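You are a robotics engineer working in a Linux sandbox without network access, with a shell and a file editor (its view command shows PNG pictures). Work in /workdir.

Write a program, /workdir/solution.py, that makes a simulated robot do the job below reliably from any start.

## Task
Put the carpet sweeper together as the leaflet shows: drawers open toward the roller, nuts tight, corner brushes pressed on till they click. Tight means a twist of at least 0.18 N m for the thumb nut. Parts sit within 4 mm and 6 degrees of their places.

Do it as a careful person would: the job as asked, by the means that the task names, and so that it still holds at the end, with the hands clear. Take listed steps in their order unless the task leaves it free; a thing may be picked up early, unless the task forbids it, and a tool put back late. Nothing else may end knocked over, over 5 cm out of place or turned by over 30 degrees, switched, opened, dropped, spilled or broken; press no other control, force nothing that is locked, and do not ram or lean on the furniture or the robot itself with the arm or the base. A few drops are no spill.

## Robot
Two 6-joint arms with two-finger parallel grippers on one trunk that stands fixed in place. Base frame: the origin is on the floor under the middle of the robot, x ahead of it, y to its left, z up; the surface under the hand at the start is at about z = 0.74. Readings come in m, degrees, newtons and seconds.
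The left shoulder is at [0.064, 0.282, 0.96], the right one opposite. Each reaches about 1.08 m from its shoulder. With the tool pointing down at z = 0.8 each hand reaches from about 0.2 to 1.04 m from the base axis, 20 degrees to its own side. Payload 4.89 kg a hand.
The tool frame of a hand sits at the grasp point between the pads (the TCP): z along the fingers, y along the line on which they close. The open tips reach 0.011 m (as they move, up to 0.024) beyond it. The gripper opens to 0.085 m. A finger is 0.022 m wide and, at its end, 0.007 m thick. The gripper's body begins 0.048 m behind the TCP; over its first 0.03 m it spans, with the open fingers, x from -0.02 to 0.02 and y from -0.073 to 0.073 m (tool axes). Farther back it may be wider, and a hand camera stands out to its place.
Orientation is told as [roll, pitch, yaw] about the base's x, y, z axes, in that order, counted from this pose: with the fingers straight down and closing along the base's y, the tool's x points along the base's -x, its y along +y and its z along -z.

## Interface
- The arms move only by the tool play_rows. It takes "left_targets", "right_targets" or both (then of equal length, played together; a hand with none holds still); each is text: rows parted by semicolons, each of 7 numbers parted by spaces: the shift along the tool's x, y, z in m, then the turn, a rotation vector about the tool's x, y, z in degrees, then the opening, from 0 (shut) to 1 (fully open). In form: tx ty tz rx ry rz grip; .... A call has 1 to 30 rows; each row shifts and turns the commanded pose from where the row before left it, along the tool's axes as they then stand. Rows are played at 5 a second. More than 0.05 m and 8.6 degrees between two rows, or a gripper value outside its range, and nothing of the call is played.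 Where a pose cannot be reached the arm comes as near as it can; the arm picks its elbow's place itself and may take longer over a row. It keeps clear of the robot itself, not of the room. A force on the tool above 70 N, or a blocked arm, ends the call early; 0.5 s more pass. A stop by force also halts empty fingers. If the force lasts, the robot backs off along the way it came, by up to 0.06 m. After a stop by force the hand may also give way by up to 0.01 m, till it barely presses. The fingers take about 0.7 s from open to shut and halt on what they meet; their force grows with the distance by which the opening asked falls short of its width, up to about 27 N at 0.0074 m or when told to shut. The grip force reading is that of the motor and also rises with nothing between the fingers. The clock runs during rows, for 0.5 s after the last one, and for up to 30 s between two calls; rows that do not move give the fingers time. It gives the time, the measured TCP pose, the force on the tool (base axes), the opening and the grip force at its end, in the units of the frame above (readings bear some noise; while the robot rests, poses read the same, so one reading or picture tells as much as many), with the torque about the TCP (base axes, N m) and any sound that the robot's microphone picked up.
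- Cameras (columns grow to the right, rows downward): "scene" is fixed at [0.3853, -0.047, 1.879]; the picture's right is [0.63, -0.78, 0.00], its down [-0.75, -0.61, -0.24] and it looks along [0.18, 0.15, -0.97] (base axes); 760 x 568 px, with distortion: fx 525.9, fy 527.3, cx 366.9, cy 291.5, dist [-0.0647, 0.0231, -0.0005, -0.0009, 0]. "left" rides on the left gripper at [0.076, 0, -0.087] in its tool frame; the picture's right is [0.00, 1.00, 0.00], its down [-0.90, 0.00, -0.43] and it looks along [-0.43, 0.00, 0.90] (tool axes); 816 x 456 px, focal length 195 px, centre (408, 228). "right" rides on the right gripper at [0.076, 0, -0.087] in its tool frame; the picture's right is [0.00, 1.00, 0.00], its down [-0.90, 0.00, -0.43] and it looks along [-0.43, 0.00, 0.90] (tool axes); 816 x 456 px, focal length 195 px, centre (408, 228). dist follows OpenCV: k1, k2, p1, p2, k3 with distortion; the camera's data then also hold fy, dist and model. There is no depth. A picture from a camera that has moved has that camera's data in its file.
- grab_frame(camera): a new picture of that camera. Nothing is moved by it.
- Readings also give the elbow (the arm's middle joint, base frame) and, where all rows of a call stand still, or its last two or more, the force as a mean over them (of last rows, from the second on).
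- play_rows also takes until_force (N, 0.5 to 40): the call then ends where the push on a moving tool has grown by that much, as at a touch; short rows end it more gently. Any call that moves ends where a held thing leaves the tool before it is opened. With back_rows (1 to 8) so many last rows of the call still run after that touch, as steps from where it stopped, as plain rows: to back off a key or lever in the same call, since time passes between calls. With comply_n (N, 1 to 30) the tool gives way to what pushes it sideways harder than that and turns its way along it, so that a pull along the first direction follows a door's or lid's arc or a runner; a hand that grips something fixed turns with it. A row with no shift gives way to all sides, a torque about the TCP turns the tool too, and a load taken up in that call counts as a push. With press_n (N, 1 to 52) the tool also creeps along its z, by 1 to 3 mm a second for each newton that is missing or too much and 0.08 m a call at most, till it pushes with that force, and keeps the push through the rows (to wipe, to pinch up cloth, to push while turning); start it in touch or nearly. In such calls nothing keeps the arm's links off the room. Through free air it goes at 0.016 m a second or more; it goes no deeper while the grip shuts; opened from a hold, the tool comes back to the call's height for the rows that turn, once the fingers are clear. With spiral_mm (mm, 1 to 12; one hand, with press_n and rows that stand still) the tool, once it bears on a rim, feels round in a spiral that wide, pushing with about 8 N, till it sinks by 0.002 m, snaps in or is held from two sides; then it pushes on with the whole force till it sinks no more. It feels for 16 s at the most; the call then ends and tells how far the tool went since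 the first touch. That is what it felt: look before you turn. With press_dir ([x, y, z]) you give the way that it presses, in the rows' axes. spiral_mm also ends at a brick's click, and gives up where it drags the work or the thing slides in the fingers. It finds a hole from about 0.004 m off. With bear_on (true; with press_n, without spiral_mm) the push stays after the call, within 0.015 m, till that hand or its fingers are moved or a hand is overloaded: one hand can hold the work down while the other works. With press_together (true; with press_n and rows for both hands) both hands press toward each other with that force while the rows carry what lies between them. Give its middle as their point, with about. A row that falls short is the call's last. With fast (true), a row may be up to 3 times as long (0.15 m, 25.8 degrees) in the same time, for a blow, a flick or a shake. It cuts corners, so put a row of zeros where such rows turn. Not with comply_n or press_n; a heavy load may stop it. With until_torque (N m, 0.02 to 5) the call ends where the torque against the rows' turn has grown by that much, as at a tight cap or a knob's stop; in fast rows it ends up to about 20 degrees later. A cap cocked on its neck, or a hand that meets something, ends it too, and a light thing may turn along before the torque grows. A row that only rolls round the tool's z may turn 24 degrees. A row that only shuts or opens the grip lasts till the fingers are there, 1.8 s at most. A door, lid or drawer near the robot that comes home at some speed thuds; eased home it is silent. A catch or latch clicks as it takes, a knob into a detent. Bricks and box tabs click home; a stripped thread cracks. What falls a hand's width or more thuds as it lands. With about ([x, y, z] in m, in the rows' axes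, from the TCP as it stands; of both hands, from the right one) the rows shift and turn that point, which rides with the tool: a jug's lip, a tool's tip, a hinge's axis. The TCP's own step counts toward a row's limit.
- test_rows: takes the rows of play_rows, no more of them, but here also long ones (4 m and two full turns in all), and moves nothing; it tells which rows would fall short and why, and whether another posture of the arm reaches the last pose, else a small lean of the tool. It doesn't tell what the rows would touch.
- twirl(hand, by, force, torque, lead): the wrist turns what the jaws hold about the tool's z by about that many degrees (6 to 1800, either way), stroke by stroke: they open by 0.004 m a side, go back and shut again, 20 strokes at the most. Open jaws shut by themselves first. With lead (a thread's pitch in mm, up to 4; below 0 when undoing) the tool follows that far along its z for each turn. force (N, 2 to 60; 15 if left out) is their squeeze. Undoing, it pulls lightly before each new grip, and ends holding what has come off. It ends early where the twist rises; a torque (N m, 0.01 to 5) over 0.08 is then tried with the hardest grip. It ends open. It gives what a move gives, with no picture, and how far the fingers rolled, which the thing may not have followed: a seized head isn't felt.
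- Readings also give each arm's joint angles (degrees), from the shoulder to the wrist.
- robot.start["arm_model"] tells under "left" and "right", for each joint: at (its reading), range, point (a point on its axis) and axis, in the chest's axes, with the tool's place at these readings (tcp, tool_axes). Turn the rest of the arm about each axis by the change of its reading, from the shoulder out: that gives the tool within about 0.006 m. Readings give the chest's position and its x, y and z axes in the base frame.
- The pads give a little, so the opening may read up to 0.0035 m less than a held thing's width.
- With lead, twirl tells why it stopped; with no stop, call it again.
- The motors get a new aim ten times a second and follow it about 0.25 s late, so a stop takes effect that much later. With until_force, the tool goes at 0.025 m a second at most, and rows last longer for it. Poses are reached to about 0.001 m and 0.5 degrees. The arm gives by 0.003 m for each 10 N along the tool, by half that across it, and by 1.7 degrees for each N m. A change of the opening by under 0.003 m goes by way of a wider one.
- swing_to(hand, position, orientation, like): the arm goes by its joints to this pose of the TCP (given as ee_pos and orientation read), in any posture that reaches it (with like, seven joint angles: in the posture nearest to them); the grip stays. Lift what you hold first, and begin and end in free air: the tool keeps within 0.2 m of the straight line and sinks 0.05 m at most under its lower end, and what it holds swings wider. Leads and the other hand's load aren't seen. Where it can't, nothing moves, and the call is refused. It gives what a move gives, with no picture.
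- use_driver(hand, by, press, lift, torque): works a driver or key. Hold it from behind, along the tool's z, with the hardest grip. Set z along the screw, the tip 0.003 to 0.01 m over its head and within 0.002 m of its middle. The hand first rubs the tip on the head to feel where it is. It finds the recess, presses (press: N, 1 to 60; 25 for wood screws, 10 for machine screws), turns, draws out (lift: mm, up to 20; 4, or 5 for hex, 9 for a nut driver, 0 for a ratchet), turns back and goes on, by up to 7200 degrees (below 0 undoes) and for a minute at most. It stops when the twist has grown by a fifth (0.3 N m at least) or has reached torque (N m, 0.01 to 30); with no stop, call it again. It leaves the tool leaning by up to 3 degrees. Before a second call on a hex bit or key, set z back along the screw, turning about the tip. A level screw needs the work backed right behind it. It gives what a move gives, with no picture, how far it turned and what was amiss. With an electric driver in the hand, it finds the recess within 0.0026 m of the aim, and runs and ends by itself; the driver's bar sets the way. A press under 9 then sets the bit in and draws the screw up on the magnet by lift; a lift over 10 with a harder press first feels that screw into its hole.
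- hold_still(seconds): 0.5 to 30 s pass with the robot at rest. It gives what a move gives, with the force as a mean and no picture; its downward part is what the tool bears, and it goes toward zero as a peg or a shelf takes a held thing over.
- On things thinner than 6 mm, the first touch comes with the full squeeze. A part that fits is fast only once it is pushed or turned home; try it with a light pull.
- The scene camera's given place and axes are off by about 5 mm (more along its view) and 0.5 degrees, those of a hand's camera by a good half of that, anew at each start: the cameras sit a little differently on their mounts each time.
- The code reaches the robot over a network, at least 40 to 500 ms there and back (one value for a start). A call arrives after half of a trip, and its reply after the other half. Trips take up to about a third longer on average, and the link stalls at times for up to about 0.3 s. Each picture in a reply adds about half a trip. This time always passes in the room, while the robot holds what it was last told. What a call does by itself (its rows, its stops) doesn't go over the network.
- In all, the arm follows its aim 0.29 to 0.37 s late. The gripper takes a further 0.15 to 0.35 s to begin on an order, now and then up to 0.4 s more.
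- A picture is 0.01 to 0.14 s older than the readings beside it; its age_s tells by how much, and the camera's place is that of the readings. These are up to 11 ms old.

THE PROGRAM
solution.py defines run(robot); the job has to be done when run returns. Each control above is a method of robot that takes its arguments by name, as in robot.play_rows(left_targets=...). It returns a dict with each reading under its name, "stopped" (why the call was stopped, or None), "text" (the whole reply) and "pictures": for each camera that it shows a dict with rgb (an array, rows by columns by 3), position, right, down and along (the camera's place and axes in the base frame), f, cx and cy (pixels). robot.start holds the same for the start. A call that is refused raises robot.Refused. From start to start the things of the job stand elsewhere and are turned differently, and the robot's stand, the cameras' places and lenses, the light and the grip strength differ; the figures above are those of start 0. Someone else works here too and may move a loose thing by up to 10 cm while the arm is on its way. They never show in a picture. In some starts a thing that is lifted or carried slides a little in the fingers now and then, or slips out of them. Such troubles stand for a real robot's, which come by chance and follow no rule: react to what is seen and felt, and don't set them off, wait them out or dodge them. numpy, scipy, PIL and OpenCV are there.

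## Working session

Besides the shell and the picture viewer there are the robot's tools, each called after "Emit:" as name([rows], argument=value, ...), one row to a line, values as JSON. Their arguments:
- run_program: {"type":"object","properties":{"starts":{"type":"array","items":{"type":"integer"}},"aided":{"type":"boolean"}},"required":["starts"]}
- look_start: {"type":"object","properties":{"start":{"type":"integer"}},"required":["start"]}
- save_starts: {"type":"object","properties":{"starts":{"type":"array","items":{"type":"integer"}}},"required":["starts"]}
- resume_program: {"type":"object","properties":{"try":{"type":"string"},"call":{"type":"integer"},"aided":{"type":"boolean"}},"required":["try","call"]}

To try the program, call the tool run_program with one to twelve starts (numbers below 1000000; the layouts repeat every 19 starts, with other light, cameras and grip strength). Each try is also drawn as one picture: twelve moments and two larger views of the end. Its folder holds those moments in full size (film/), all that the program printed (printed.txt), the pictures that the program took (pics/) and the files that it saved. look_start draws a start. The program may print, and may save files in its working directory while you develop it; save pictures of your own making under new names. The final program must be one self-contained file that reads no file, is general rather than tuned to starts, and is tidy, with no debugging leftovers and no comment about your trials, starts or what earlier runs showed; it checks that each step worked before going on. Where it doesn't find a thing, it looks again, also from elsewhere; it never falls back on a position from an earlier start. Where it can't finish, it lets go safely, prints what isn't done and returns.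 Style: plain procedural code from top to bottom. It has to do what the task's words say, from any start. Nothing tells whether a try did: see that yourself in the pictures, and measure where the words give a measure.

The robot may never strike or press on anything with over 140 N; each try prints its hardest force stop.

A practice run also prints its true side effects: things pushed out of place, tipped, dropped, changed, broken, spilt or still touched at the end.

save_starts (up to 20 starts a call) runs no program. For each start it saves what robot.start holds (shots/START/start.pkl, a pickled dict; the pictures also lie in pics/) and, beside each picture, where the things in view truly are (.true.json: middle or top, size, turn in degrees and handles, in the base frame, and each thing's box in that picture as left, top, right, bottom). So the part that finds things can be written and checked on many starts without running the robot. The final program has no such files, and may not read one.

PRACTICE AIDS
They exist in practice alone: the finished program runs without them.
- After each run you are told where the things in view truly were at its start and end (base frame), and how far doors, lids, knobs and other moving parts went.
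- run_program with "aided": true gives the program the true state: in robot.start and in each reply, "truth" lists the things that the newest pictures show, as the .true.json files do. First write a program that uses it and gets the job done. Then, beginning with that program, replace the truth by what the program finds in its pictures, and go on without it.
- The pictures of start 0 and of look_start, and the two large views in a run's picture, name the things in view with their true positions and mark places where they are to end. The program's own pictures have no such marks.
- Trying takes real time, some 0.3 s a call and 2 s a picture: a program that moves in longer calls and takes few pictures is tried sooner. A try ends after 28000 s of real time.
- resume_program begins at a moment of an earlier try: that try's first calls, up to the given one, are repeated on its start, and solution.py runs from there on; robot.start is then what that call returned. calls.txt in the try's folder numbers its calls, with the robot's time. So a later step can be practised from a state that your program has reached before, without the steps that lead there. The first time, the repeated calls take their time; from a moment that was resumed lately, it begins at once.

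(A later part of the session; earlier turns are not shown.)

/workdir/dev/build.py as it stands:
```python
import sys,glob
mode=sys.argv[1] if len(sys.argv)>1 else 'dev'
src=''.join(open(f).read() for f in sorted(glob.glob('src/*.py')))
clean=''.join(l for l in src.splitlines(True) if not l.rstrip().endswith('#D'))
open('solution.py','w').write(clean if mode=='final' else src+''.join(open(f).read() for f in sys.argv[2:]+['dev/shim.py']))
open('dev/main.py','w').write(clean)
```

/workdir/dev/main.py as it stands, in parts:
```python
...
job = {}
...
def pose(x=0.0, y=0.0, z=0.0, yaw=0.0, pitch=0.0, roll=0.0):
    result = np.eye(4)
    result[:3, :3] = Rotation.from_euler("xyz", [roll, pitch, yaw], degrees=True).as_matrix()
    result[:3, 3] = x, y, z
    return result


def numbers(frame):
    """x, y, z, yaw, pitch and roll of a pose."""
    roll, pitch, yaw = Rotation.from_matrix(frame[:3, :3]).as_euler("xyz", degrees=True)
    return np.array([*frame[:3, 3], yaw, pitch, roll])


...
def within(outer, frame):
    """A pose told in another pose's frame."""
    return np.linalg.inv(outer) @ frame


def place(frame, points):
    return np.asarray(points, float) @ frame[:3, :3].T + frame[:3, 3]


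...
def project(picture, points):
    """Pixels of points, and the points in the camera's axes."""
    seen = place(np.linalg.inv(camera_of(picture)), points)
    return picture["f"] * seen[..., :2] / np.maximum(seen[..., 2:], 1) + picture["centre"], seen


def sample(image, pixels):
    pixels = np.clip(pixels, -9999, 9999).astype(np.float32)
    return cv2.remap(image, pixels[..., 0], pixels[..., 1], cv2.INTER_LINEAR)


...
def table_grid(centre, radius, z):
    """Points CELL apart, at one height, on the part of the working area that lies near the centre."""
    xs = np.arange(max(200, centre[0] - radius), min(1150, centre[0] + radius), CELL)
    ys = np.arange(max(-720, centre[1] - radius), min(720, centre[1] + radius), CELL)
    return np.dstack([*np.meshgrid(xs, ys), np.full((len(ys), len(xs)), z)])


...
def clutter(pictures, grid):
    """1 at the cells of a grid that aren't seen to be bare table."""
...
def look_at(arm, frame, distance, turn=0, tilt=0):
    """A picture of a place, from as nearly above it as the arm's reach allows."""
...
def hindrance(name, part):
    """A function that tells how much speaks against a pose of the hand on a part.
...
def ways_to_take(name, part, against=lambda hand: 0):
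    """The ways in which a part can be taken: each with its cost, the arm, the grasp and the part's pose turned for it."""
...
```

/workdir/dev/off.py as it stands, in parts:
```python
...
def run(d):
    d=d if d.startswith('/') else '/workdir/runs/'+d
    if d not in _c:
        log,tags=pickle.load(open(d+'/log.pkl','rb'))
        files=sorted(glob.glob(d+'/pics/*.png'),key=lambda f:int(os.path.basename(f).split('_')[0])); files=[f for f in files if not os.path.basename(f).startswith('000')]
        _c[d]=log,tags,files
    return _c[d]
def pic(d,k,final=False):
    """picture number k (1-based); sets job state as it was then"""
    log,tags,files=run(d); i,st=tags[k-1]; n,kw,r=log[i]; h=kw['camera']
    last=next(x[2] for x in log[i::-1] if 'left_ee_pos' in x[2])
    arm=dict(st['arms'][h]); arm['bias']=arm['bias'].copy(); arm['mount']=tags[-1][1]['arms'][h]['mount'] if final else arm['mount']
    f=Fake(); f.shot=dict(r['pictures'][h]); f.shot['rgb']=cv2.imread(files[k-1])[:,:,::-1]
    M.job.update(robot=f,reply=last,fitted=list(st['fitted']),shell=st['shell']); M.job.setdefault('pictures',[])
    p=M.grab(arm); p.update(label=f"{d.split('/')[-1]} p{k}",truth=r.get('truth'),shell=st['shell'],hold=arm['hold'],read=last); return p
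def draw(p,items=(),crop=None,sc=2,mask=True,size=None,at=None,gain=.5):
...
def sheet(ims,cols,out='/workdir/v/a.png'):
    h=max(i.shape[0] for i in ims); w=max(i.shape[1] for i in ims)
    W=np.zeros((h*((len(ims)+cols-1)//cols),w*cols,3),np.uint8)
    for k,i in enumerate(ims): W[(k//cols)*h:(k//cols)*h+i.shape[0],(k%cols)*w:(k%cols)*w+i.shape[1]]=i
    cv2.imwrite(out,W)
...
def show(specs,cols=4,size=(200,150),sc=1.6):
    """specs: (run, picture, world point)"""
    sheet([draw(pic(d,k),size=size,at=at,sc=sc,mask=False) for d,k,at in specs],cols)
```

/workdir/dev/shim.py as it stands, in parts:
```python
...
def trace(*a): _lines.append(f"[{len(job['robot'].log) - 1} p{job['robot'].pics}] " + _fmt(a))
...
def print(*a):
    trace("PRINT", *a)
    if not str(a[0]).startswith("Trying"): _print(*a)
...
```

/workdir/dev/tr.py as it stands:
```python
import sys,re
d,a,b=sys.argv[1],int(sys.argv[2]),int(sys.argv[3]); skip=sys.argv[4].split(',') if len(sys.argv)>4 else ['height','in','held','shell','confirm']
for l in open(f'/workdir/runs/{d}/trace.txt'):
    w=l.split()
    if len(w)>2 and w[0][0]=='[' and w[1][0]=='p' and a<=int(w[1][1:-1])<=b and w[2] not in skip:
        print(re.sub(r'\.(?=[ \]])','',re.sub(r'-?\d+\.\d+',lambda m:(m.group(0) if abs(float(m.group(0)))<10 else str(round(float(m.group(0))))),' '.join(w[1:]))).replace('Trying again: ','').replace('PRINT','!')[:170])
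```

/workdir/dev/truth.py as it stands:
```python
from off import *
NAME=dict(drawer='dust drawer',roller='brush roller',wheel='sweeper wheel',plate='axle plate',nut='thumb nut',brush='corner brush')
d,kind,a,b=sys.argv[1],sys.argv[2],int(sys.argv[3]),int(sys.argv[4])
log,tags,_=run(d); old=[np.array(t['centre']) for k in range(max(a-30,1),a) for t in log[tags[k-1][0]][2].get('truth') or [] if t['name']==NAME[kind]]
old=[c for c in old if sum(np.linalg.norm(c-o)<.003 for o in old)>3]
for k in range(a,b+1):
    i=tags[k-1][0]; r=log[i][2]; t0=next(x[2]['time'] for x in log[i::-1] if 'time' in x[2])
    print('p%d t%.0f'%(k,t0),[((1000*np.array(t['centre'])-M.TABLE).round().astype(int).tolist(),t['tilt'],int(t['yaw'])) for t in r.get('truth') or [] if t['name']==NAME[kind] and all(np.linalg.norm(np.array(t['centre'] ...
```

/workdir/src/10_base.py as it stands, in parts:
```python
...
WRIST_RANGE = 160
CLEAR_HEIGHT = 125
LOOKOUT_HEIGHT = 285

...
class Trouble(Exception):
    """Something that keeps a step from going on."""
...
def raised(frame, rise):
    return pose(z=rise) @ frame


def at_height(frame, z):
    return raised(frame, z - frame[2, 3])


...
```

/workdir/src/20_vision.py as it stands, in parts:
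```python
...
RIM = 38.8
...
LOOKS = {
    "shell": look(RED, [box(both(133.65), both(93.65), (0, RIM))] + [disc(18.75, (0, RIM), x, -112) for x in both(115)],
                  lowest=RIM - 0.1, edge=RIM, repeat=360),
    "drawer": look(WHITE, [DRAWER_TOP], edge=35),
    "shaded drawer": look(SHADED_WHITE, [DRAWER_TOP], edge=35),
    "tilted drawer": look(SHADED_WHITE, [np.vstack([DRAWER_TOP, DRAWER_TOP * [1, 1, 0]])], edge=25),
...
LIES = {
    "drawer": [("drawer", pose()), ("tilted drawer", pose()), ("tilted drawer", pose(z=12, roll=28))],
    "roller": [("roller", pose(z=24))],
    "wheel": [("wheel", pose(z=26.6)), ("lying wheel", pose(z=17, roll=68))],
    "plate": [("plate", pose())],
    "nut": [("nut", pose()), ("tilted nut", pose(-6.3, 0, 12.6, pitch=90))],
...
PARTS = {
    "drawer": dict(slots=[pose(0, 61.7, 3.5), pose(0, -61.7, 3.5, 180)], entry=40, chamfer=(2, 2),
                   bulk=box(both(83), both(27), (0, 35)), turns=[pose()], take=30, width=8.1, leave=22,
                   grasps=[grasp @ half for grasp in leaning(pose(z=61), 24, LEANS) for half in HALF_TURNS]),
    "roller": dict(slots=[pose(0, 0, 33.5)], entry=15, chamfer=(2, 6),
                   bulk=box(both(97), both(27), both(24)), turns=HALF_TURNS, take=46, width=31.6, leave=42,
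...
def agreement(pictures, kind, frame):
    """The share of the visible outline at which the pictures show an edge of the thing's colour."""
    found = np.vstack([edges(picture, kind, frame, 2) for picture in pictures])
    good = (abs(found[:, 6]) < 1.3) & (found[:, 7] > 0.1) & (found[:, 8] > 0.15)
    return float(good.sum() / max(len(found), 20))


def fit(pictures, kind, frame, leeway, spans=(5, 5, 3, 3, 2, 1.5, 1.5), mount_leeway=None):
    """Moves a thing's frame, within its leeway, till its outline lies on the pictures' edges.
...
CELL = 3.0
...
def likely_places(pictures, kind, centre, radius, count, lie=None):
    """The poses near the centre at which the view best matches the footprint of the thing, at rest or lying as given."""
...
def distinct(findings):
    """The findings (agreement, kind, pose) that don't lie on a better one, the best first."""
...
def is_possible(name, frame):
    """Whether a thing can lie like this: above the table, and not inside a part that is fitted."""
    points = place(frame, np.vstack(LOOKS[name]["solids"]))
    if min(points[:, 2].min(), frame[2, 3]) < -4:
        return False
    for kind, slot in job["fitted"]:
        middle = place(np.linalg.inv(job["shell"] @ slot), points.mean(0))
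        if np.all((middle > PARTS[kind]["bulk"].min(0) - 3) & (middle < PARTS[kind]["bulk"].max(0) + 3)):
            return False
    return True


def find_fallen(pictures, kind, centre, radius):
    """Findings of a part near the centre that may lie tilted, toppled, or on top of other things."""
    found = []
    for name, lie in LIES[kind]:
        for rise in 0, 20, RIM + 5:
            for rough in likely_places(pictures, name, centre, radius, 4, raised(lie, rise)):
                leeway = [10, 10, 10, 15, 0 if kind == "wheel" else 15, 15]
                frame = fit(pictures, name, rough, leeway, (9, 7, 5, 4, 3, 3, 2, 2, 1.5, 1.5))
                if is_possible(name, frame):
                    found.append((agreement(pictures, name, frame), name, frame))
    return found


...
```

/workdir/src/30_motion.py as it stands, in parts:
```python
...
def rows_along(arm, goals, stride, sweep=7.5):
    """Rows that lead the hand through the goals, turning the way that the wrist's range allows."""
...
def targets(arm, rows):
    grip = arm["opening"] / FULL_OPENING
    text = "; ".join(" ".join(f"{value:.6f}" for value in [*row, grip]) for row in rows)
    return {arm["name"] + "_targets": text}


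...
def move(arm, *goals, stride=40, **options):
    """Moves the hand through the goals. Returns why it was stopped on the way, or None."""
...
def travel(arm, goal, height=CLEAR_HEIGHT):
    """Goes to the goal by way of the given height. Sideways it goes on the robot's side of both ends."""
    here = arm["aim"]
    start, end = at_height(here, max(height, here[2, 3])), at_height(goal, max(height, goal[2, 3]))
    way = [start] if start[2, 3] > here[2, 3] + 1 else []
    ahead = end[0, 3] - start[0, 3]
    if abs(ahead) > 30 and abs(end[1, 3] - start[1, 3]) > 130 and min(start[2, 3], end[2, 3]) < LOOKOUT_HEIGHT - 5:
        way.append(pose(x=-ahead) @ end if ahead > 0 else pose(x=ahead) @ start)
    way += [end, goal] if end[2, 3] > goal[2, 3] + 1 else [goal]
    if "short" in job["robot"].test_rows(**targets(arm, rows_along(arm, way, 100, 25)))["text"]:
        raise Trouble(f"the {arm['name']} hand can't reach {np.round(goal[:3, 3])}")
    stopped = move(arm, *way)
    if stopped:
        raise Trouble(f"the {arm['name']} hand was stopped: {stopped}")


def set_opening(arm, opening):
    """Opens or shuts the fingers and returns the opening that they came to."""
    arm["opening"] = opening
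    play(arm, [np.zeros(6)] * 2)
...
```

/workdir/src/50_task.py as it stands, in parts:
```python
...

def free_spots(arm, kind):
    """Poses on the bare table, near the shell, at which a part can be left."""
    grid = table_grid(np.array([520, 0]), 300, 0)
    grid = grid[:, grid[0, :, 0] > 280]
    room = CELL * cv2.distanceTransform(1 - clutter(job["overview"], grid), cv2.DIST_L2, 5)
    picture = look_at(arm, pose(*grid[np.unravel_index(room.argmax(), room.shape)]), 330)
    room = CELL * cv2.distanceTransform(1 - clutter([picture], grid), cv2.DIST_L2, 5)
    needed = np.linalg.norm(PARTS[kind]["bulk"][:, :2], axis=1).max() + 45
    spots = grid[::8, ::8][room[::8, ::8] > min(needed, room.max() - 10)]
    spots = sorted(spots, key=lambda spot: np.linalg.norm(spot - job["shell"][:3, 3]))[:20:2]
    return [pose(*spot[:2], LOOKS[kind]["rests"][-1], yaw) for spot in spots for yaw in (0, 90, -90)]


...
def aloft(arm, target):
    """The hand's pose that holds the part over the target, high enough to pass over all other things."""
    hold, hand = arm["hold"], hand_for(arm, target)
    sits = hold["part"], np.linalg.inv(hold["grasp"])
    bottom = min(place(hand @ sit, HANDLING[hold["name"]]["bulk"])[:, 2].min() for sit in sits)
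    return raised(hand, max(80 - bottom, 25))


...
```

View /workdir/v/a.png

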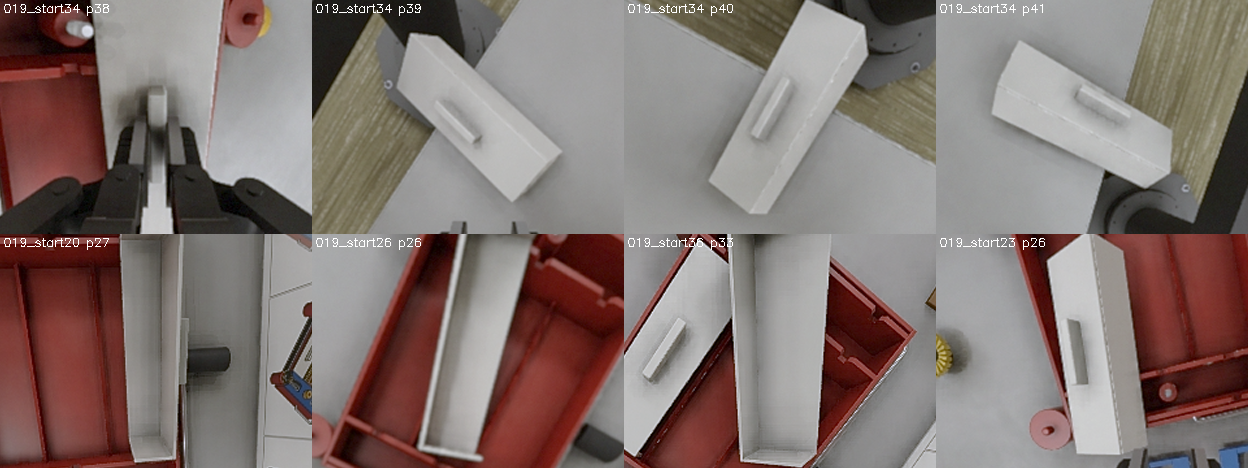

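```bash
cd /workdir/dev && python3 tr.py 019_start24 106 200 height,in,held,shell,confirm,leads,STOP,HEARD,close | head -50; python3 truth.py 019_start24 plate 106 180 | awk '{k=$0; sub(/^p[0-9]+ t[0-9]+ /,"",k); if(k!=p && k!="[]")print; p=k}' | head -30
```

```text
p106] FORCED plate [ 81 72 110 62 ]
p106] ! the right hand was stopped: the held thing left the tool.
p110] stray? plate 0.46 [ 749 -211 59 142 0.5 -5.3]
p113] stray? plate 0.45 [ 749 -211 59 142 0.4 -5.3]
p116] stray? plate 0.47 [ 804 -254 60 142 0.2 -4.9]
p116] stray? plate 0.47 [ 783 -368 9.8 90 0.1 -0.3]
p118] plan plate [ 783 -396 10 -90 -0 -0 ] right [-90 -0 -0 ] [785 -26 59 -0.4 -0 -0 ]
p119] width 58
p122] lowered plate [-2.9 0.3 18 -0.2 -0.1 0.2] False
p123] lowered plate [ 1.7 -0.7 17 0.1 0.3 0.2] False
p124] lowered plate [ 1.4 0.1 17 0.1 0.3 -0.3] False
p125] lowered plate [ 0.4 -0.2 1 0.1 0.2 -0.3] False
p126] seated plate [ 0.3 -0.5 -0 -0 -0 0.3] 0.98
p134] suspects [ 39 749 -18 26]
p145] suspects [ 12 760 -30 -3]
p156] suspects [ 13 792 -256 11]
p167] suspects [ 21 761 -15 5]
p170] ! GAVE UP plate: no further plate is to be seen
p171] plan nut [ 699 -345 0 -60 -0 0 ] right [-60 -0 0] [741 -26 71 15 -0 -0 ]
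p172] width 25
p175] lowered nut [-0.6 0 6.4 0 0.2 -0.3] False
p176] seated nut [-0.9 0.6 0 0 0 0 ] 0.79
p177] plan nut [ 548 -532 0 -45 -0 0 ] right [-45 -0 0] [ 740 -239 71 -0.2 -0 -0 ]
p178] width 24
p181] lowered nut [-0.1 0.1 19 0.3 0.2 -0 ] False
p182] lowered nut [-0.3 1.4 20 -0 -0.2 -0 ] False
p183] lowered nut [-0.4 0.9 19 -0 -0.2 -0 ] False
p184] lowered nut [ 0.7 -0.3 20 -0 -0.2 -0 ] False
p185] lowered nut [ 0.4 -0.5 19 -0 -0.2 -0 ] False
p186] lowered nut [ 0.6 1.1 19 -0 -0.2 -0 ] False
p188] lowered nut [ 0.4 0.5 20 0 -0.2 0 ] False
p189] lowered nut [ 1 -0.1 20 0 -0.2 0 ] False
p190] lowered nut [ 0.5 0.6 19 0 -0.2 0 ] False
p191] lowered nut [-0 1.5 19 0 -0.2 0 ] False
p191] ! the nut doesn't go into its place.
p191] set down [ 0.8 -0.7 0.1 -0.2 -0.4 -0 ]
p195] stray? nut 1.00 [ 549 -534 0.6 0 -2.4 -2 ]
p195] stray? nut 0.73 [ 671 -469 1.6 -3 15 -22]
p195] stray? tilted nut 0.65 [ 656 -497 19 89 80 6.1]
p195] stray? nut 0.51 [ 638 -468 1 5.8 34 18]
p198] stray? nut 1.00 [ 549 -534 -0.2 -0 0.8 -3.2]
p198] stray? tilted nut 0.73 [ 664 -483 8.9 -71 87 -21]
p198] stray? tilted nut 0.66 [ 784 -382 8.4 89 66 -1.4]
p107 t743 [([776, -233, 64], 6, 52)]
p121 t826 [([768, -112, 97], 1, 90), ([776, -233, 64], 6, 52)]
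p122 t830 [([739, -26, 69], 0, 90), ([776, -233, 64], 6, 52)]
p123 t835 [([742, -27, 71], 1, 90), ([776, -233, 64], 6, 52)]
p124 t840 [([744, -25, 71], 1, 90), ([776, -233, 64], 6, 52)]
p125 t846 [([743, -25, 71], 1, 90), ([776, -233, 64], 6, 52)]
p126 t856 [([741, -26, 42], 0, 90), ([776, -233, 64], 6, 52)]
```

```bash
cd /workdir/dev && python3 - <<'EOF'
from off import *
d='019_start24'
ims=[]
for k in (108,109,110):
    p=pic(d,k); ims.append(draw(p,[('plate',M.pose(749,-211,59,142,.5,-5.3))],size=(260,200),at=(776,-233,64),sc=1.5,mask=False))
sheet(ims,3)
EOF
python3 tr.py 019_start35 173 235 height,in,held,shell,confirm,leads,STOP,HEARD,close,width | head -24;python3 tr.py 019_start36 410 450 height,in,held,shell,confirm,leads,STOP,HEARD,close,width | head -14; python3 tr.py 019_start26 429 445 height,in,held,shell,confirm,leads,STOP,HEARD,close,width | head
```

```text
p173] FORCED plate [ 55 60 113 118 ]
p173] ! the right hand was stopped: the held thing left the tool.
p177] stray? plate 0.95 [ 730 -104 39 36 -19 21]
p178] plan fallen plate [ 730 -104 39 36 -19 21] right [40 -7.5 20] [379 188 22 90 12 0 ] spot
p179] set down [ 0.7 -0.5 -0.2 0.1 0 0.1]
p182] stray? plate 1.00 [379 229 -0.9 90 -0.1 0.3]
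p184] plan plate [378 229 -0 90 -0 0 ] right [90 -0 0 ] [750 -75 59 -0.4 0 0 ]
p188] lowered plate [ 1 -0.5 26 0.1 0 0.1] False
p189] lowered plate [-1 0.6 26 0.1 0 0.1] False
p190] lowered plate [-0.8 1 26 0.1 -0.1 0.1] False
p191] lowered plate [-0.1 1 26 0.1 0 0.1] False
p192] lowered plate [ 0.6 0.2 25 0.2 -0.3 0.1] False
p193] lowered plate [-0.1 0.2 26 0.3 -0.3 0.1] False
p195] lowered plate [ 0.5 -0.2 26 0.2 0 0.1] False
p196] lowered plate [-0.8 -0.8 26 0.1 0 0.1] False
p197] lowered plate [ 0.5 -0.5 25 0.1 0 0.1] False
p198] lowered plate [ 0.7 0.2 25 0.4 -0.3 0.1] False
p198] ! the plate doesn't go into its place.
p198] set down [ 1.3 -0.5 -0 -0.1 0.2 -0.2]
p202] stray? plate 1.00 [379 230 -0.9 90 -0.1 0.4]
p204] plan plate [378 230 -0 90 -0 0 ] right [90 -0 0 ] [750 -75 59 -0.4 0 0 ]
p208] lowered plate [-0.7 0.6 26 -0.2 -0.4 -0 ] False
p209] lowered plate [-0.3 1 26 0.2 -0.3 -0 ] False
p210] lowered plate [ 1.8 1.3 26 -0.1 -0.4 -0 ] False
p410] FORCED plate [163 -14 110 54]
p410] ! the right hand was stopped: the held thing left the tool.
p414] stray? plate 0.99 [ 699 -236 8.3 129 4.1 -5.1]
p419] plan plate [ 699 -237 10 -50 -0 0 ] right [-50 -0 0 ] [802 83 59 -5.7 0 0 ]
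p422] slid plate [ 0.6 0.7 -1.6 0 -3.4 -0.4]
p423] lowered plate [-0.3 0.2 22 -0 -0.1 -0.2] False
p424] slid plate [ 0.2 -0.4 6.3 0 8 0 ]
p424] lowered plate [ 0.2 0.2 24 -0.2 0.2 0.2] False
p425] lowered plate [ 0.3 -0 26 -0.2 0.2 0.2] False
p426] lowered plate [-0 0.2 26 -0.1 0.1 0.2] False
p427] lowered plate [ 0.1 -0.3 26 -0.1 0.1 0.2] False
p428] lowered plate [ 0.4 -0.5 25 -0.1 0.1 0.2] False
p430] lowered plate [ 0.1 -0.1 26 -0 0.1 -0.2] False
p431] lowered plate [ 0.1 0.3 26 0.1 0.1 -0.2] False
p429] FORCED plate [-42 28 115 90]
p429] ! the right hand was stopped: the held thing left the tool.
p431] ! the left hand can't reach [900 22 184].
p435] stray? plate 0.97 [847 -3.4 49 5.6 10 0.9]
p436] ! GAVE UP plate: no hand can take the plate to its place
p437] plan nut [ 723 -349 -0 0 0 0 ] right [0 0 0] [ 806 -120 71 14 -0 0 ]
p441] lowered nut [ 0.1 -0 10 0.1 0 0.3] False
p441] eased nut [-0.2 -0.2 5.9 0.1 -0.1 0.3] False
p442] seated nut [-0.1 0.2 0 -0 -0 0 ] 0.51
p444] plan nut [ 706 -260 -0 0 -0 0 ] right [ 0 -0 0] [499 -12 26 30 0 0 ] spot
```

View /workdir/v/a.png

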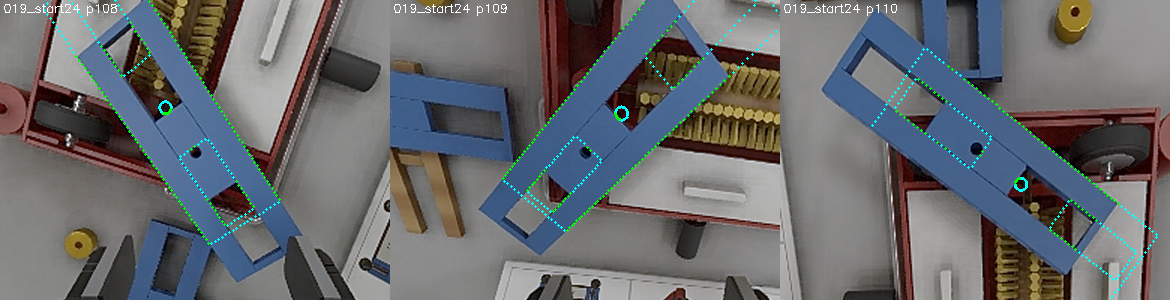

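```bash
cd /workdir && grep -h "can't reach" runs/019_*/trace.txt | sed 's/.*PRINT//' | sort | uniq -c; cd dev; python3 tr.py 019_start29 77 100 height,in,held,shell,confirm,leads,STOP,HEARD,close,width | head -8; python3 - <<'EOF'
from off import *
import re
for d in sorted(glob.glob('/workdir/runs/019_*')):
    log,tags,_=run(d); seen=set()
    for i,(n,kw,r) in enumerate(log):
        if n=='test_rows' and 'short' in r['text'] and r['text'][:60] not in seen:
            seen.add(r['text'][:60]); print(d[-7:],i,r['text'][:330])
EOF
```

```text
      1  GAVE UP wheel: the left hand can't reach [891. 131. 125.]
      1  Trying again: the left hand can't reach [222. 352. 184.].
      1  Trying again: the left hand can't reach [798. -50. 160.].
      1  Trying again: the left hand can't reach [825. 149. 159.].
      6  Trying again: the left hand can't reach [891. 131. 125.].
      1  Trying again: the left hand can't reach [892. 131. 125.].
      1  Trying again: the left hand can't reach [893. 131. 125.].
      1  Trying again: the left hand can't reach [900. 22. 184.].
      1  Trying again: the left hand can't reach [934. 109. 160.].
      1  Trying again: the right hand can't reach [ 184. -427. 159.].
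      2  Trying again: the right hand can't reach [ 654. -589. 125.].
      1  Trying again: the right hand can't reach [ 655. -588. 125.].
p77] FORCED wheel [-214 39 149 88]
p77] ! the left hand was stopped: the held thing left the tool.
p81] stray? lying wheel 1.00 [894 134 18 -19 -11 62]
p81] plan lying wheel [894 134 18 -5.8 -3.5 61] left [-95 16 3.7] [ 752 -231 55 -88 -45 0 ] spot
p81] ! the left hand can't reach [893 131 125].
p85] stray? lying wheel 1.00 [894 134 20 -25 -15 63]
p85] plan lying wheel [894 134 20 -12 -7.5 60] left [-100 15 7.8] [ 752 -231 55 -88 -45 0 ] spot
p85] ! the left hand can't reach [891 131 125].
start20 103 left hand would fall short: row 2, 3, 4 (row 2: joint 3 at its end (1 is at the shoulder); short by 0.007 m and 20.0 degrees; another posture of the arm reaches the last pose)
start21 297 left hand would fall short: row 3, 4 (row 3: the arm would meet the robot's body; short by 0.019 m and 18.0 degrees; no clear posture reaches the last pose from here; it does with the tool turned by [13.0, 7.0, 3.0] degrees about the base axes)
start21 312 right hand would fall short: row 4, 5, 6 (row 4: the arm would meet the robot's body; short by 0.073 m and 21.0 degrees; no clear posture reaches the last pose from here)
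start26 2046 left hand would fall short: row 2, 3 (row 2: joint 3 at its end (1 is at the shoulder); short by 0.024 m and 21.0 degrees; another posture of the arm reaches the last pose)
start29 345 left hand would fall short: row 2, 3, 4, 5, 6, 7 (row 2: joint 3 at its end (1 is at the shoulder); short by 0.006 m and 18.0 degrees; another posture of the arm reaches the last pose)
start35 254 left hand would fall short: row 4, 5 (row 4: joint 3 at its end (1 is at the shoulder); short by 0.021 m and 22.0 degrees; another posture of the arm reaches the last pose)
start35 1456 left hand would fall short: row 2, 3 (row 2: joint 3 at its end (1 is at the shoulder); short by 0.007 m and 7.0 degrees; another posture of the arm reaches the last pose)
start35 1613 right hand would fall short: row 9 (row 9: the arm would meet the robot's body; short by 0.007 m and 3.0 degrees; another posture of the arm reaches the last pose)
start35 1633 right hand would fall short: row 9, 10 (row 9: the arm would meet the robot's body; short by 0.049 m and 21.0 degrees; another posture of the arm reaches the last pose)
start36 2381 left hand would fall short: row 2, 3, 4, 5, 6, 7 (row 2: the arm would meet the robot's body; short by 0.032 m and 0.0 degrees; another posture of the arm reaches the last pose)
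start36 2501 left hand would fall short: row 2, 3, 4, 5, 6, 7, 8 (row 2: the arm would meet the robot's body; short by 0.031 m and 0.0 degrees; another posture of the arm reaches the last pose)
```

```bash
cd /workdir/dev && python3 tr.py 019_start26 432 436 none | head; python3 tr.py 019_start23 183 200 height,in,held,shell,confirm,leads,STOP,HEARD,close,width | head -8; python3 tr.py 019_start19 111 125 height,in,held,shell,confirm,leads,STOP,HEARD,close,width | head -8;  python3 tr.py 019_start35 59 70 height,in,held,shell,confirm,leads,STOP,HEARD,close,width | head -8; python3 - <<'EOF'
from off import *
S=[]
for d,k,name in ('019_start23',185,'corner'),('019_start19',113,'corner'),('019_start35',61,'sweeper wheel'):
    sh=pic(d,k)['shell']
    at={'019_start23':(15,-117,14),'019_start19':(15,27,49),'019_start35':(-40,38,28)}[d]
    S+=[(d,kk,M.place(sh,at)) for kk in (k,k+1,k+2)]
S+=[('019_start26',k,(847,-3,49)) for k in (433,434)]+[('019_start26',436,(520,0,0))]
show(S,cols=6,size=(130,110),sc=1.6)
EOF
```

```text
p432] shell [ 0 -0.3 0 ] 0.96
p435] stray? plate 0.97 [847 -3.4 49 5.6 10 0.9]
p436] ! GAVE UP plate: no hand can take the plate to its place
p436] leads nut [ 723 -349 -0 0] [ 707 -261 -0 0]
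p183] FORCED brush [ 113 -112 110 90]
p183] ! the brush slipped out of the fingers.
p187] stray? tilted brush 1.00 [539 51 7.4 170 51 -7.4]
p190] stray? tilted brush 0.60 [512 54 8.4 -0.9 56 7.2]
p111] FORCED brush [ 24 39 126 90]
p111] ! the right hand was stopped: the held thing left the tool.
p116] plan brush [ 407 -220 0 -0 -0 0 ] right [-0 -0 0] [584 -87 70 94 -0 -0 ]
p120] lowered brush [ 1.7 -0.9 8.9 -0 -0.1 -0.1] False
p121] lowered brush [-0 0.4 -0.5 -0 -0.1 -0.1] True
p122] seated brush [ 0.1 0.7 0 -0 0 0 ] 0.97
p59] FORCED wheel [ 22 48 158 90]
p59] ! the left hand was stopped: the held thing left the tool.
p63] stray? wheel 0.53 [827 30 37 179 -0.2 7.7]
p63] stray? seated wheel 0.47 [646 140 36 1.8 0 -1.4]
p63] ! the left hand can't reach [798 -50 160].
p67] stray? wheel 0.91 [839 401 34 1.9 0 0.5]
p67] stray? wheel 0.91 [841 349 33 1.8 0 0.4]
p67] stray? wheel 0.89 [842 297 33 1.8 -0 -0.3]
```

View /workdir/v/a.png

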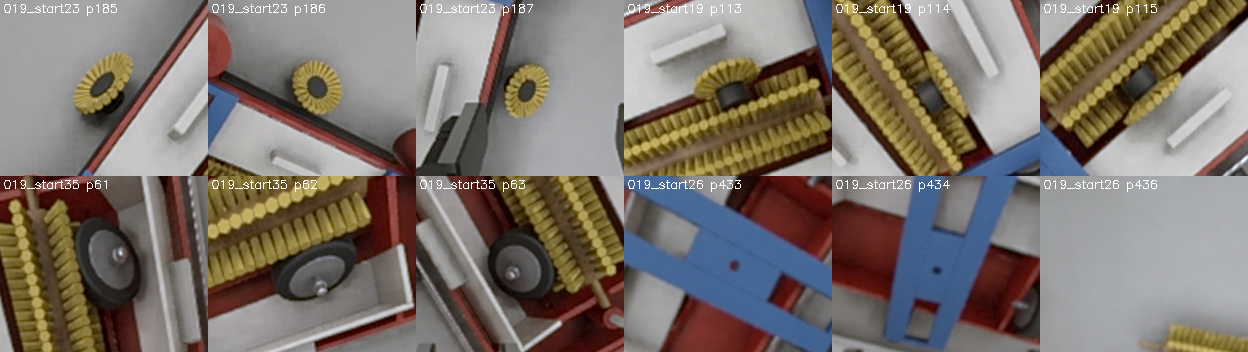

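```bash
cd /workdir/dev && python3 - <<'EOF'
from off import *
d='019_start26'
ps=[pic(d,k) for k in (433,434,435)]
log,tags,_=run(d); st=tags[435][1]
M.job.update(arms=[dict(st['arms'][n]) for n in('left','right')],failed_grips=[],pictures=ps,shell=st['shell'])
part=M.pose(847,-3.4,49,5.6,10,.9)
T=M.ways_to_take('fallen plate',part,M.hindrance('fallen plate',part))
print(len(T),[(w['arm']['name'],round(w['cost'],1)) for w in T[:6]])
p=pic(d,436); M.job['pictures']=[p]
grid=M.table_grid(np.array([520,0]),300,0); grid=grid[:,grid[0,:,0]>280]
c=M.clutter([p],grid); room=3*cv2.distanceTransform(1-c,cv2.DIST_L2,5); print(room.max(),grid[np.unravel_index(room.argmax(),room.shape)])
spots=grid[::8,::8][room[::8,::8]>min(143,room.max()-10)]; print(spots)
cv2.imwrite('/workdir/v/a.png',np.hstack([cv2.resize(draw(p,sc=1,mask=False),(358,200)),np.dstack([c*255]*3)]))
EOF
```

```text
22 [('left', np.float64(8.6)), ('left', np.float64(21.3)), ('left', np.float64(18.2)), ('left', np.float64(20.1)), ('left', np.float64(15.3)), ('left', np.float64(6.8))]
110.87908 [487. -42.   0.]
[]
```

```bash
cd /workdir && cp -r src dev/src_019 && python3 - <<'EOF'
import re
def sub(f,a,b):
    s=open(f).read(); assert s.count(a)==1,(f,a,s.count(a)); open(f,'w').write(s.replace(a,b))
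sub('src/30_motion.py','''    """Goes to the goal by way of the given height. Sideways it goes on the robot's side of both ends."""
    here = arm["aim"]
    start, end = at_height(here, max(height, here[2, 3])), at_height(goal, max(height, goal[2, 3]))
    way = [start] if start[2, 3] > here[2, 3] + 1 else []
    ahead = end[0, 3] - start[0, 3]
    if abs(ahead) > 30 and abs(end[1, 3] - start[1, 3]) > 130 and min(start[2, 3], end[2, 3]) < LOOKOUT_HEIGHT - 5:
        way.append(pose(x=-ahead) @ end if ahead > 0 else pose(x=ahead) @ start)
    way += [end, goal] if end[2, 3] > goal[2, 3] + 1 else [goal]
    if "short" in job["robot"].test_rows(**targets(arm, rows_along(arm, way, 100, 25)))["text"]:
        raise Trouble(f"the {arm['name']} hand can't reach {np.round(goal[:3, 3])}")
    stopped = move(arm, *way)
''','''    """Goes to the goal by way of the given height.

    Sideways it goes on the robot's side of both ends. If that way is out of reach, it turns at an easy distance.
    """
    here = arm["aim"]
    start, end = at_height(here, max(height, here[2, 3])), at_height(goal, max(height, goal[2, 3]))
    up, down = [start] * bool(start[2, 3] > here[2, 3] + 1), [end] * bool(end[2, 3] > goal[2, 3] + 1)
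    ahead, corner = end[0, 3] - start[0, 3], []
    if abs(ahead) > 30 and abs(end[1, 3] - start[1, 3]) > 130 and min(start[2, 3], end[2, 3]) < LOOKOUT_HEIGHT - 5:
        corner = [pose(x=-ahead) @ end if ahead > 0 else pose(x=ahead) @ start]
    detour = [pose(x=np.clip(frame[0, 3], 480, 620) - frame[0, 3]) @ frame for frame in (start, end)]
    for way in (up + middle + down + [goal] for middle in (corner, detour)):
        if "short" not in job["robot"].test_rows(**targets(arm, rows_along(arm, way, 120, 25)))["text"]:
            break
    else:
        raise Trouble(f"the {arm['name']} hand can't reach {np.round(goal[:3, 3])}")
    stopped = move(arm, *way)
''')
sub('src/50_task.py','''def free_spots(arm, kind):
    """Poses on the bare table, near the shell, at which a part can be left."""
    grid = table_grid(np.array([520, 0]), 300, 0)
    grid = grid[:, grid[0, :, 0] > 280]
    room = CELL * cv2.distanceTransform(1 - clutter(job["overview"], grid), cv2.DIST_L2, 5)
    picture = look_at(arm, pose(*grid[np.unravel_index(room.argmax(), room.shape)]), 330)
    room = CELL * cv2.distanceTransform(1 - clutter([picture], grid), cv2.DIST_L2, 5)
    needed = np.linalg.norm(PARTS[kind]["bulk"][:, :2], axis=1).max() + 45
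    spots = grid[::8, ::8][room[::8, ::8] > min(needed, room.max() - 10)]
''','''def free_room(pictures, grid):
    """How far around each cell of a grid the table is seen to be bare."""
    return CELL * cv2.distanceTransform(np.pad(1 - clutter(pictures, grid), 1), cv2.DIST_L2, 5)[1:-1, 1:-1]


def free_spots(arm, kind):
    """Poses on the bare table, near the shell, at which a part can be left."""
    grid = table_grid(np.array([600, 0]), 330, 0)
    roomiest = np.unravel_index(free_room(job["overview"], grid).argmax(), grid.shape[:2])
    room = free_room([look_at(arm, pose(*grid[roomiest]), 330)], grid)[::6, ::6]
    needed = np.linalg.norm(PARTS[kind]["bulk"][:, :2], axis=1).max() + 45
    spots = grid[::6, ::6][room > min(needed, room.max() - 12)]
''')
sub('src/20_vision.py','''def find_fallen(pictures, kind, centre, radius):
    """Findings of a part near the centre that may lie tilted, toppled, or on top of other things."""
    found = []
    for name, lie in LIES[kind]:
        for rise in 0, 20, RIM + 5:
            for rough in likely_places(pictures, name, centre, radius, 4, raised(lie, rise)):
                leeway = [10, 10, 10, 15, 0 if kind == "wheel" else 15, 15]
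                frame = fit(pictures, name, rough, leeway, (9, 7, 5, 4, 3, 3, 2, 2, 1.5, 1.5))
                if is_possible(name, frame):
                    found.append((agreement(pictures, name, frame), name, frame))
    return found
''','''def fit_freely(pictures, name, rough):
    """The finding of a thing that may lie in any way, about at a rough pose."""
    leeway = [10, 10, 10, 15, 0 if "wheel" in name else 15, 15]
    frame = fit(pictures, name, rough, leeway, (9, 7, 5, 4, 3, 3, 2, 2, 1.5, 1.5))
    return agreement(pictures, name, frame) * is_possible(name, frame), name, frame


def lookalikes(name, frame):
    """Poses that are easily taken for this one: tilted the other way, or slid along the thing's length."""
    points = np.vstack(LOOKS[name]["solids"])
    middle, length = place(frame, points.mean(0)), np.ptp(points[:, 0])
    slid = [frame @ pose(share * length) for share in (-0.2, -0.1, 0.1, 0.2)]
    return slid + [pose(*middle, 180) @ pose(*-middle) @ frame]


def find_fallen(pictures, kind, centre, radius):
    """Findings of a part near the centre that may lie tilted, toppled, or on top of other things."""
    found = [fit_freely(pictures, name, rough) for name, lie in LIES[kind] for rise in (0, 20, 40, 60)
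             for rough in likely_places(pictures, name, centre, radius, 4, raised(lie, rise))]
    for _, name, frame in distinct(found)[:4]:
        found += [fit_freely(pictures, name, rough) for rough in lookalikes(name, frame)]
    return found
''')
sub('src/50_task.py',"return raised(hand, max(80 - bottom, 25))","return raised(hand, max(CARRYING_HEIGHT - bottom, 25))")
sub('src/10_base.py',"CLEAR_HEIGHT = 125\n","CARRYING_HEIGHT = 74\nCLEAR_HEIGHT = 125\n")
EOF
python3 dev/build.py dev; cat dev/strays.py dev/strays2.py; nproc
```

```text
"""stray finder against truth on the three-view sets of drop runs"""
from off import *
from drops import drops,NAME
import time
from multiprocessing import Pool
def triples(d):
    log,tags,_=run(d); L=open(f'/workdir/runs/{d}/trace.txt').read().split('\n'); kind=None; out={}
    for l in L:
        w=l.split()
        if len(w)<4 or w[0][0]!='[' or w[1][0]!='p': continue
        k=int(w[1][1:-1])
        if w[2]=='leads': kind=w[3]
        if w[2]=='stray?': out[k]=kind
    for kd,k,*_ in drops(d):
        if k+4<=len(tags) and len({log[tags[j-1][0]][1]['camera'] for j in (k+2,k+3,k+4)})==1: out.setdefault(k+4,kd)
    return [(d,kd,k) for k,kd in sorted(out.items())]
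def one(a):
    d,kind,k=a
    P=[pic(d,j) for j in (k-2,k-1,k)]; C=[M.camera_of(p) for p in P]; H=M.hand_of(P[1])
    c=M.place(H,[-76.3+27,0,86.7-225]); t0=time.time()
    T={tuple(t['centre']):t for p in P for t in p['truth'] if t['name']==NAME[kind]}
    T=[(1000*np.array(t['centre'])-M.TABLE,t['tilt']) for t in T.values()]
    f=M.find_fallen(P,kind,c,150)
    return a,c,T,[(s,n,F,[M.agreement([p],n,F) for p in P]) for s,n,F in f if s>.3],time.time()-t0,P[0]['shell']
if __name__=='__main__':
    A=[a for d in sorted(os.listdir('/workdir/runs')) if d[:3] in sys.argv[1].split(',') for a in triples(d) if a[1] in sys.argv[2].split(',')]
    with Pool(2) as p: R=p.map(one,A,1)
    pickle.dump(R,open('/tmp/strays.pkl','wb')); print(len(R),'sets, mean time',np.mean([r[4] for r in R]))
from off import *
R=pickle.load(open('/tmp/strays.pkl','rb')); MID=dict(drawer=24,roller=0,wheel=0,plate=3.5,nut=6.3,brush=11)
for kind in sys.argv[1].split(','):
    seen=set(); false=[]; rows=[]
    for (d,kd,k),c,T,F,_,S in R:
        if kd!=kind: continue
        cen=lambda f:M.place(f[2],[0,0,MID[kind]])
        for t,tilt in T:
            key=(d,*np.round(t/4))
            if np.linalg.norm((t-c)[:2])>140 or key in seen: continue
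            seen.add(key)
            near=[f for f in F if np.linalg.norm(cen(f)-t)<25]
            if not near: rows.append((0,f'{d[9:]}p{k} MISS z{t[2]:.0f} t{tilt}')); continue
            f=max(near,key=lambda f:f[0]); ax=f[2][:3,1] if kind=='wheel' else f[2][:3,0] if kind=='roller' else f[2][:3,2]
            tl=np.degrees(np.arccos(ax[2])); dt=min(abs(tl-tilt),abs(180-tl-tilt) if kind in('wheel','nut','roller','plate') else 999); e=np.linalg.norm(cen(f)-t)
            rows.append((f[0] if e<3 and dt<6 else min(f[0],.69),f"{d[9:]}p{k} {f[1].split()[0]} {f[0]:.2f} z{t[2]:.0f} t{tilt} err {e:.0f}/{dt:.0f}"))
        for f in F:
            if all(np.linalg.norm(cen(f)-t)>=25 for t,_ in T): false.append((round(f[0],2),d[9:],k,f[1].split()[0],*M.place(np.linalg.inv(S),cen(f)).round(-1).astype(int).tolist()))
    print(kind,len(rows),'real; good',sum(r[0]>=.75 for r in rows)); print('  ','; '.join(r[1] for r in sorted(rows) if r[0]<.75))
    print('   false',sorted(set(false))[::-1][:7])
2
```

```bash
cd /workdir/dev && sed -i 's/with Pool(2)/cv2.setNumThreads(1)\n    with Pool(2)/' strays.py && export OMP_NUM_THREADS=1 OPENBLAS_NUM_THREADS=1 && timeout 560 python3 strays.py 019 plate,brush && python3 strays2.py plate,brush
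```

```text
85 sets, mean time 9.459242969400742
plate 25 real; good 24
   24p110 MISS z64 t6
   false [(0.52, '36', 414, 'plate', 250, 0, 10), (0.51, '36', 414, 'plate', 250, 0, 10), (0.49, '36', 406, 'plate', 360, 10, 10), (0.49, '36', 366, 'plate', 360, 10, 10), (0.49, '36', 366, 'plate', 280, 80, 10), (0.49, '36', 346, 'plate', 360, 10, 10), (0.49, '36', 346, 'plate', 300, -10, 10)]
brush 23 real; good 19
   19p115 MISS z49 t103; 23p190 MISS z50 t0; 26p495 MISS z50 t0; 36p600 tilted 0.34 z50 t0 err 13/47
   false [(0.74, '29', 147, 'tilted', -40, -10, 70), (0.68, '36', 595, 'tilted', 20, 0, 40), (0.68, '36', 590, 'tilted', 30, 0, 50), (0.68, '36', 590, 'tilted', -20, 0, 40), (0.68, '36', 587, 'tilted', 60, 0, 50), (0.67, '36', 590, 'tilted', -20, 0, 40), (0.67, '36', 587, 'tilted', 60, 0, 50)]
```

```bash
cd /workdir && python3 - <<'EOF'
def sub(f,a,b):
    s=open(f).read(); assert s.count(a)==1,(f,a,s.count(a)); open(f,'w').write(s.replace(a,b))
sub('src/20_vision.py','''    """Whether a thing can lie like this: above the table, and not inside a part that is fitted."""
    points = place(frame, np.vstack(LOOKS[name]["solids"]))
    if min(points[:, 2].min(), frame[2, 3]) < -4:
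        return False
    for kind, slot in job["fitted"]:
        middle = place(np.linalg.inv(job["shell"] @ slot), points.mean(0))
        if np.all((middle > PARTS[kind]["bulk"].min(0) - 3) & (middle < PARTS[kind]["bulk"].max(0) + 3)):
            return False
    return True
''','''    """Whether a thing can lie like this: above the table, and not inside a part that is fitted."""
    points = np.vstack(LOOKS[name]["solids"])
    if min(place(frame, points)[:, 2].min(), frame[2, 3]) < -4:
        return False
    for kind, slot in job["fitted"]:
        middle, bulk = place(within(job["shell"] @ slot, frame), points.mean(0)), PARTS[kind]["bulk"]
        if np.ptp(points) < 2 * np.ptp(bulk) and np.all((middle > bulk.min(0) - 3) & (middle < bulk.max(0) + 3)):
            return False
    return True
''')
EOF
python3 dev/build.py dev; cd dev; python3 - <<'EOF'
from off import *
for d,k,kind,c in ('019_start24',110,'plate',(760,-210,0)),('019_start23',190,'brush',(539,51,0)),('019_start35',63,'wheel',(751,71,0)):
    P=[pic(d,j) for j in (k-2,k-1,k)]
    print([(round(s,2),n,M.numbers(F).round().tolist()) for s,n,F in M.distinct(M.find_fallen(P,kind,np.array(c),160))[:2]])
EOF
```

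```text
[(0.99, 'plate', [777.0, -233.0, 60.0, 142.0, 0.0, -6.0]), (0.97, 'plate', [783.0, -396.0, 9.0, 90.0, 0.0, 0.0])]
[(1.0, 'tilted brush', [539.0, 51.0, 7.0, -173.0, 51.0, 5.0]), (0.49, 'tilted brush', [611.0, 35.0, 62.0, -0.0, 49.0, 1.0])]
[(0.54, 'wheel', [840.0, 30.0, 23.0, 179.0, -0.0, 9.0]), (0.42, 'wheel', [741.0, 68.0, 42.0, -90.0, 0.0, 5.0])]
```

```bash
cd /workdir && for k in drawer roller wheel plate nut brush; do echo -n "$k: "; grep -h "\] slid $k" runs/017_*/trace.txt runs/019_start{19,21,22,23,24,29,33,34}/trace.txt runs/015_*/trace.txt | sed 's/.*\[ *\([^]]*\)\]/\1/' | awk '{printf "(%s %s p%s) ", $1,$3,$5}'; echo; done; python3 - <<'EOF'
import sys; sys.path.insert(0,'dev')
from off import *
for d in '019_start22','018_start12','017_start14','018_start6':
    log,tags,_=run(d)
    i=next(i for i,(n,kw,r) in enumerate(log) if 'left the tool' in (r.get('stopped') or '') and any(float(x.split()[-1])<.5 for k,v in kw.items() if k.endswith('targets') for x in v.split(';')[-1:]) and all(len({x.split()[-1] for x in v.split(';')})==1 for k,v in kw.items() if k.endswith('targets')))
    h=next(k[:-8] for k in log[i][1] if k.endswith('targets')); prev=[x for x in log[:i] if 'time' in x[2] and h+'_opening' in x[2]][-3:]
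    print(d,i,[(round(x[2]['time'],1),x[2][h+'_opening'],x[2][h+'_gripper_force']) for x in prev+[log[i]]],log[i][1][h+'_targets'].count(';')+1,log[i][2]['stopped'],log[i][2].get('heard'))
EOF
```

```text
drawer: (0.2 -7.7 p0.1) (0.6 -7.9 p-0.1) (0.1 -3. p0.1) (0.1 -4.4 p-0.) (0.1 -5.2 p0.1) (-0.3 -4.8 p0.3) (0.2 -6.6 p0.2) 
roller: (0.6 1.3 p1.2) (0.8 2. p1.3) (0.7 1.4 p1.3) (0.8 1.5 p1.2) (0.1 -0.5 p0.) (0.2 1.8 p0.5) (0.7 1.3 p1.3) (0.6 1. p0.5) 
wheel: (-2. -4.5 p0.) (0.4 -3.8 p0.) (-0.7 -0.6 p-0.2) (0.6 -3. p-0.) (0.7 -5.9 p-0.2) (0.8 -7.4 p-0.1) (0.2 -4.4 p0.9) (0.5 -6. p1.9) (-1.2 -6.1 p1.2) (-0. -2.8 p1.6) (0.1 -5.9 p1.7) 
plate: (0.3 -2.6 p-2.4) (0.4 -4.4 p-3.8) 
nut: (-0.8 1.8 p-3.6) (-0.1 2.5 p-2.6) (-0.7 3.6 p-10.) (-0.1 -0.4 p12.) (0.2 -0.6 p3.9) 
brush: (0.5 1. p-1.6) (-0.5 -0.1 p4.1) 
019_start22 125 [(169.5, 0.0081, 29.8), (171.5, 0.0081, 29.9), (173.3, 0.0081, 30.1), (176.2, 0.0001, 22.7)] 27 stopped in row 10 (left hand): the held thing left the tool; the commanded pose is now the measured one None
018_start12 118 [(150.9, 0.0081, 28.8), (152.7, 0.0081, 29.1), (159.3, 0.0081, 28.5), (162.2, 0.0002, 23.2)] 4 stopped in row 4 (left hand): the held thing left the tool; the commanded pose is now the measured one None
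017_start14 324 [(430.2, 0.058, 27.5), (432.1, 0.058, 28.1), (433.8, 0.058, 27.8), (437.1, 0.0, 22.4)] 14 stopped in row 12 (right hand): the held thing left the tool; the commanded pose is now the measured one None
018_start6 713 [(1246.5, 0.0581, 40.7), (1249.1, 0.0581, 40.3), (1251.1, 0.0581, 40.6), (1254.9, 0.0002, 32.2)] 15 stopped in row 10 (right hand): the held thing left the tool; the commanded pose is now the measured one thud
```

```bash
cd /workdir/dev && python3 - <<'EOF'
from off import *
ims=[]
for d in '019_start22','019_start33','019_start29':
    log,tags,_=run(d)
    L=[l for l in open(f'/workdir/runs/{d}/trace.txt') if '] plan plate' in l][1]
    k=int(L.split()[1][1:-1]); v=[float(x) for x in L.split('[')[2].split(']')[0].split()]
    p=pic(d,k); F=M.pose(*v)
    xs,ys=np.meshgrid(np.arange(-130,130,.7),np.arange(-150,150,.7))
    g=M.place(F,np.dstack([xs,ys,0*xs]))
    im=M.sample(p['image'],M.project(p,g)[0]); im=np.ascontiguousarray(np.clip((im[:,:,::-1]*.5)**.7*255,0,255).astype(np.uint8))
    for x in range(-100,101,20): cv2.line(im,(int((x+130)/.7),0),(int((x+130)/.7),12 if x else 25),(0,0,255),1)
    ims.append(im)
    print([ {a:b for a,b in t.items() if a!='box'} for t in p['truth'] if 'rest' in t['name']][:1])
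sheet(ims,3)
EOF
```

```text
[{'name': 'plate rest', 'centre': [0.709, -0.298, 0.745], 'size': [0.054, 0.16, 0.01], 'yaw': -101.0, 'tilt': 0, 'foot_top_z': [0.74, 0.75]}]
[{'name': 'plate rest', 'centre': [0.845, -0.345, 0.745], 'size': [0.054, 0.16, 0.01], 'yaw': -90.0, 'tilt': 0, 'foot_top_z': [0.74, 0.75]}]
[{'name': 'plate rest', 'centre': [0.895, -0.395, 0.745], 'size': [0.054, 0.16, 0.01], 'yaw': -90.0, 'tilt': 0, 'foot_top_z': [0.74, 0.75]}]
```

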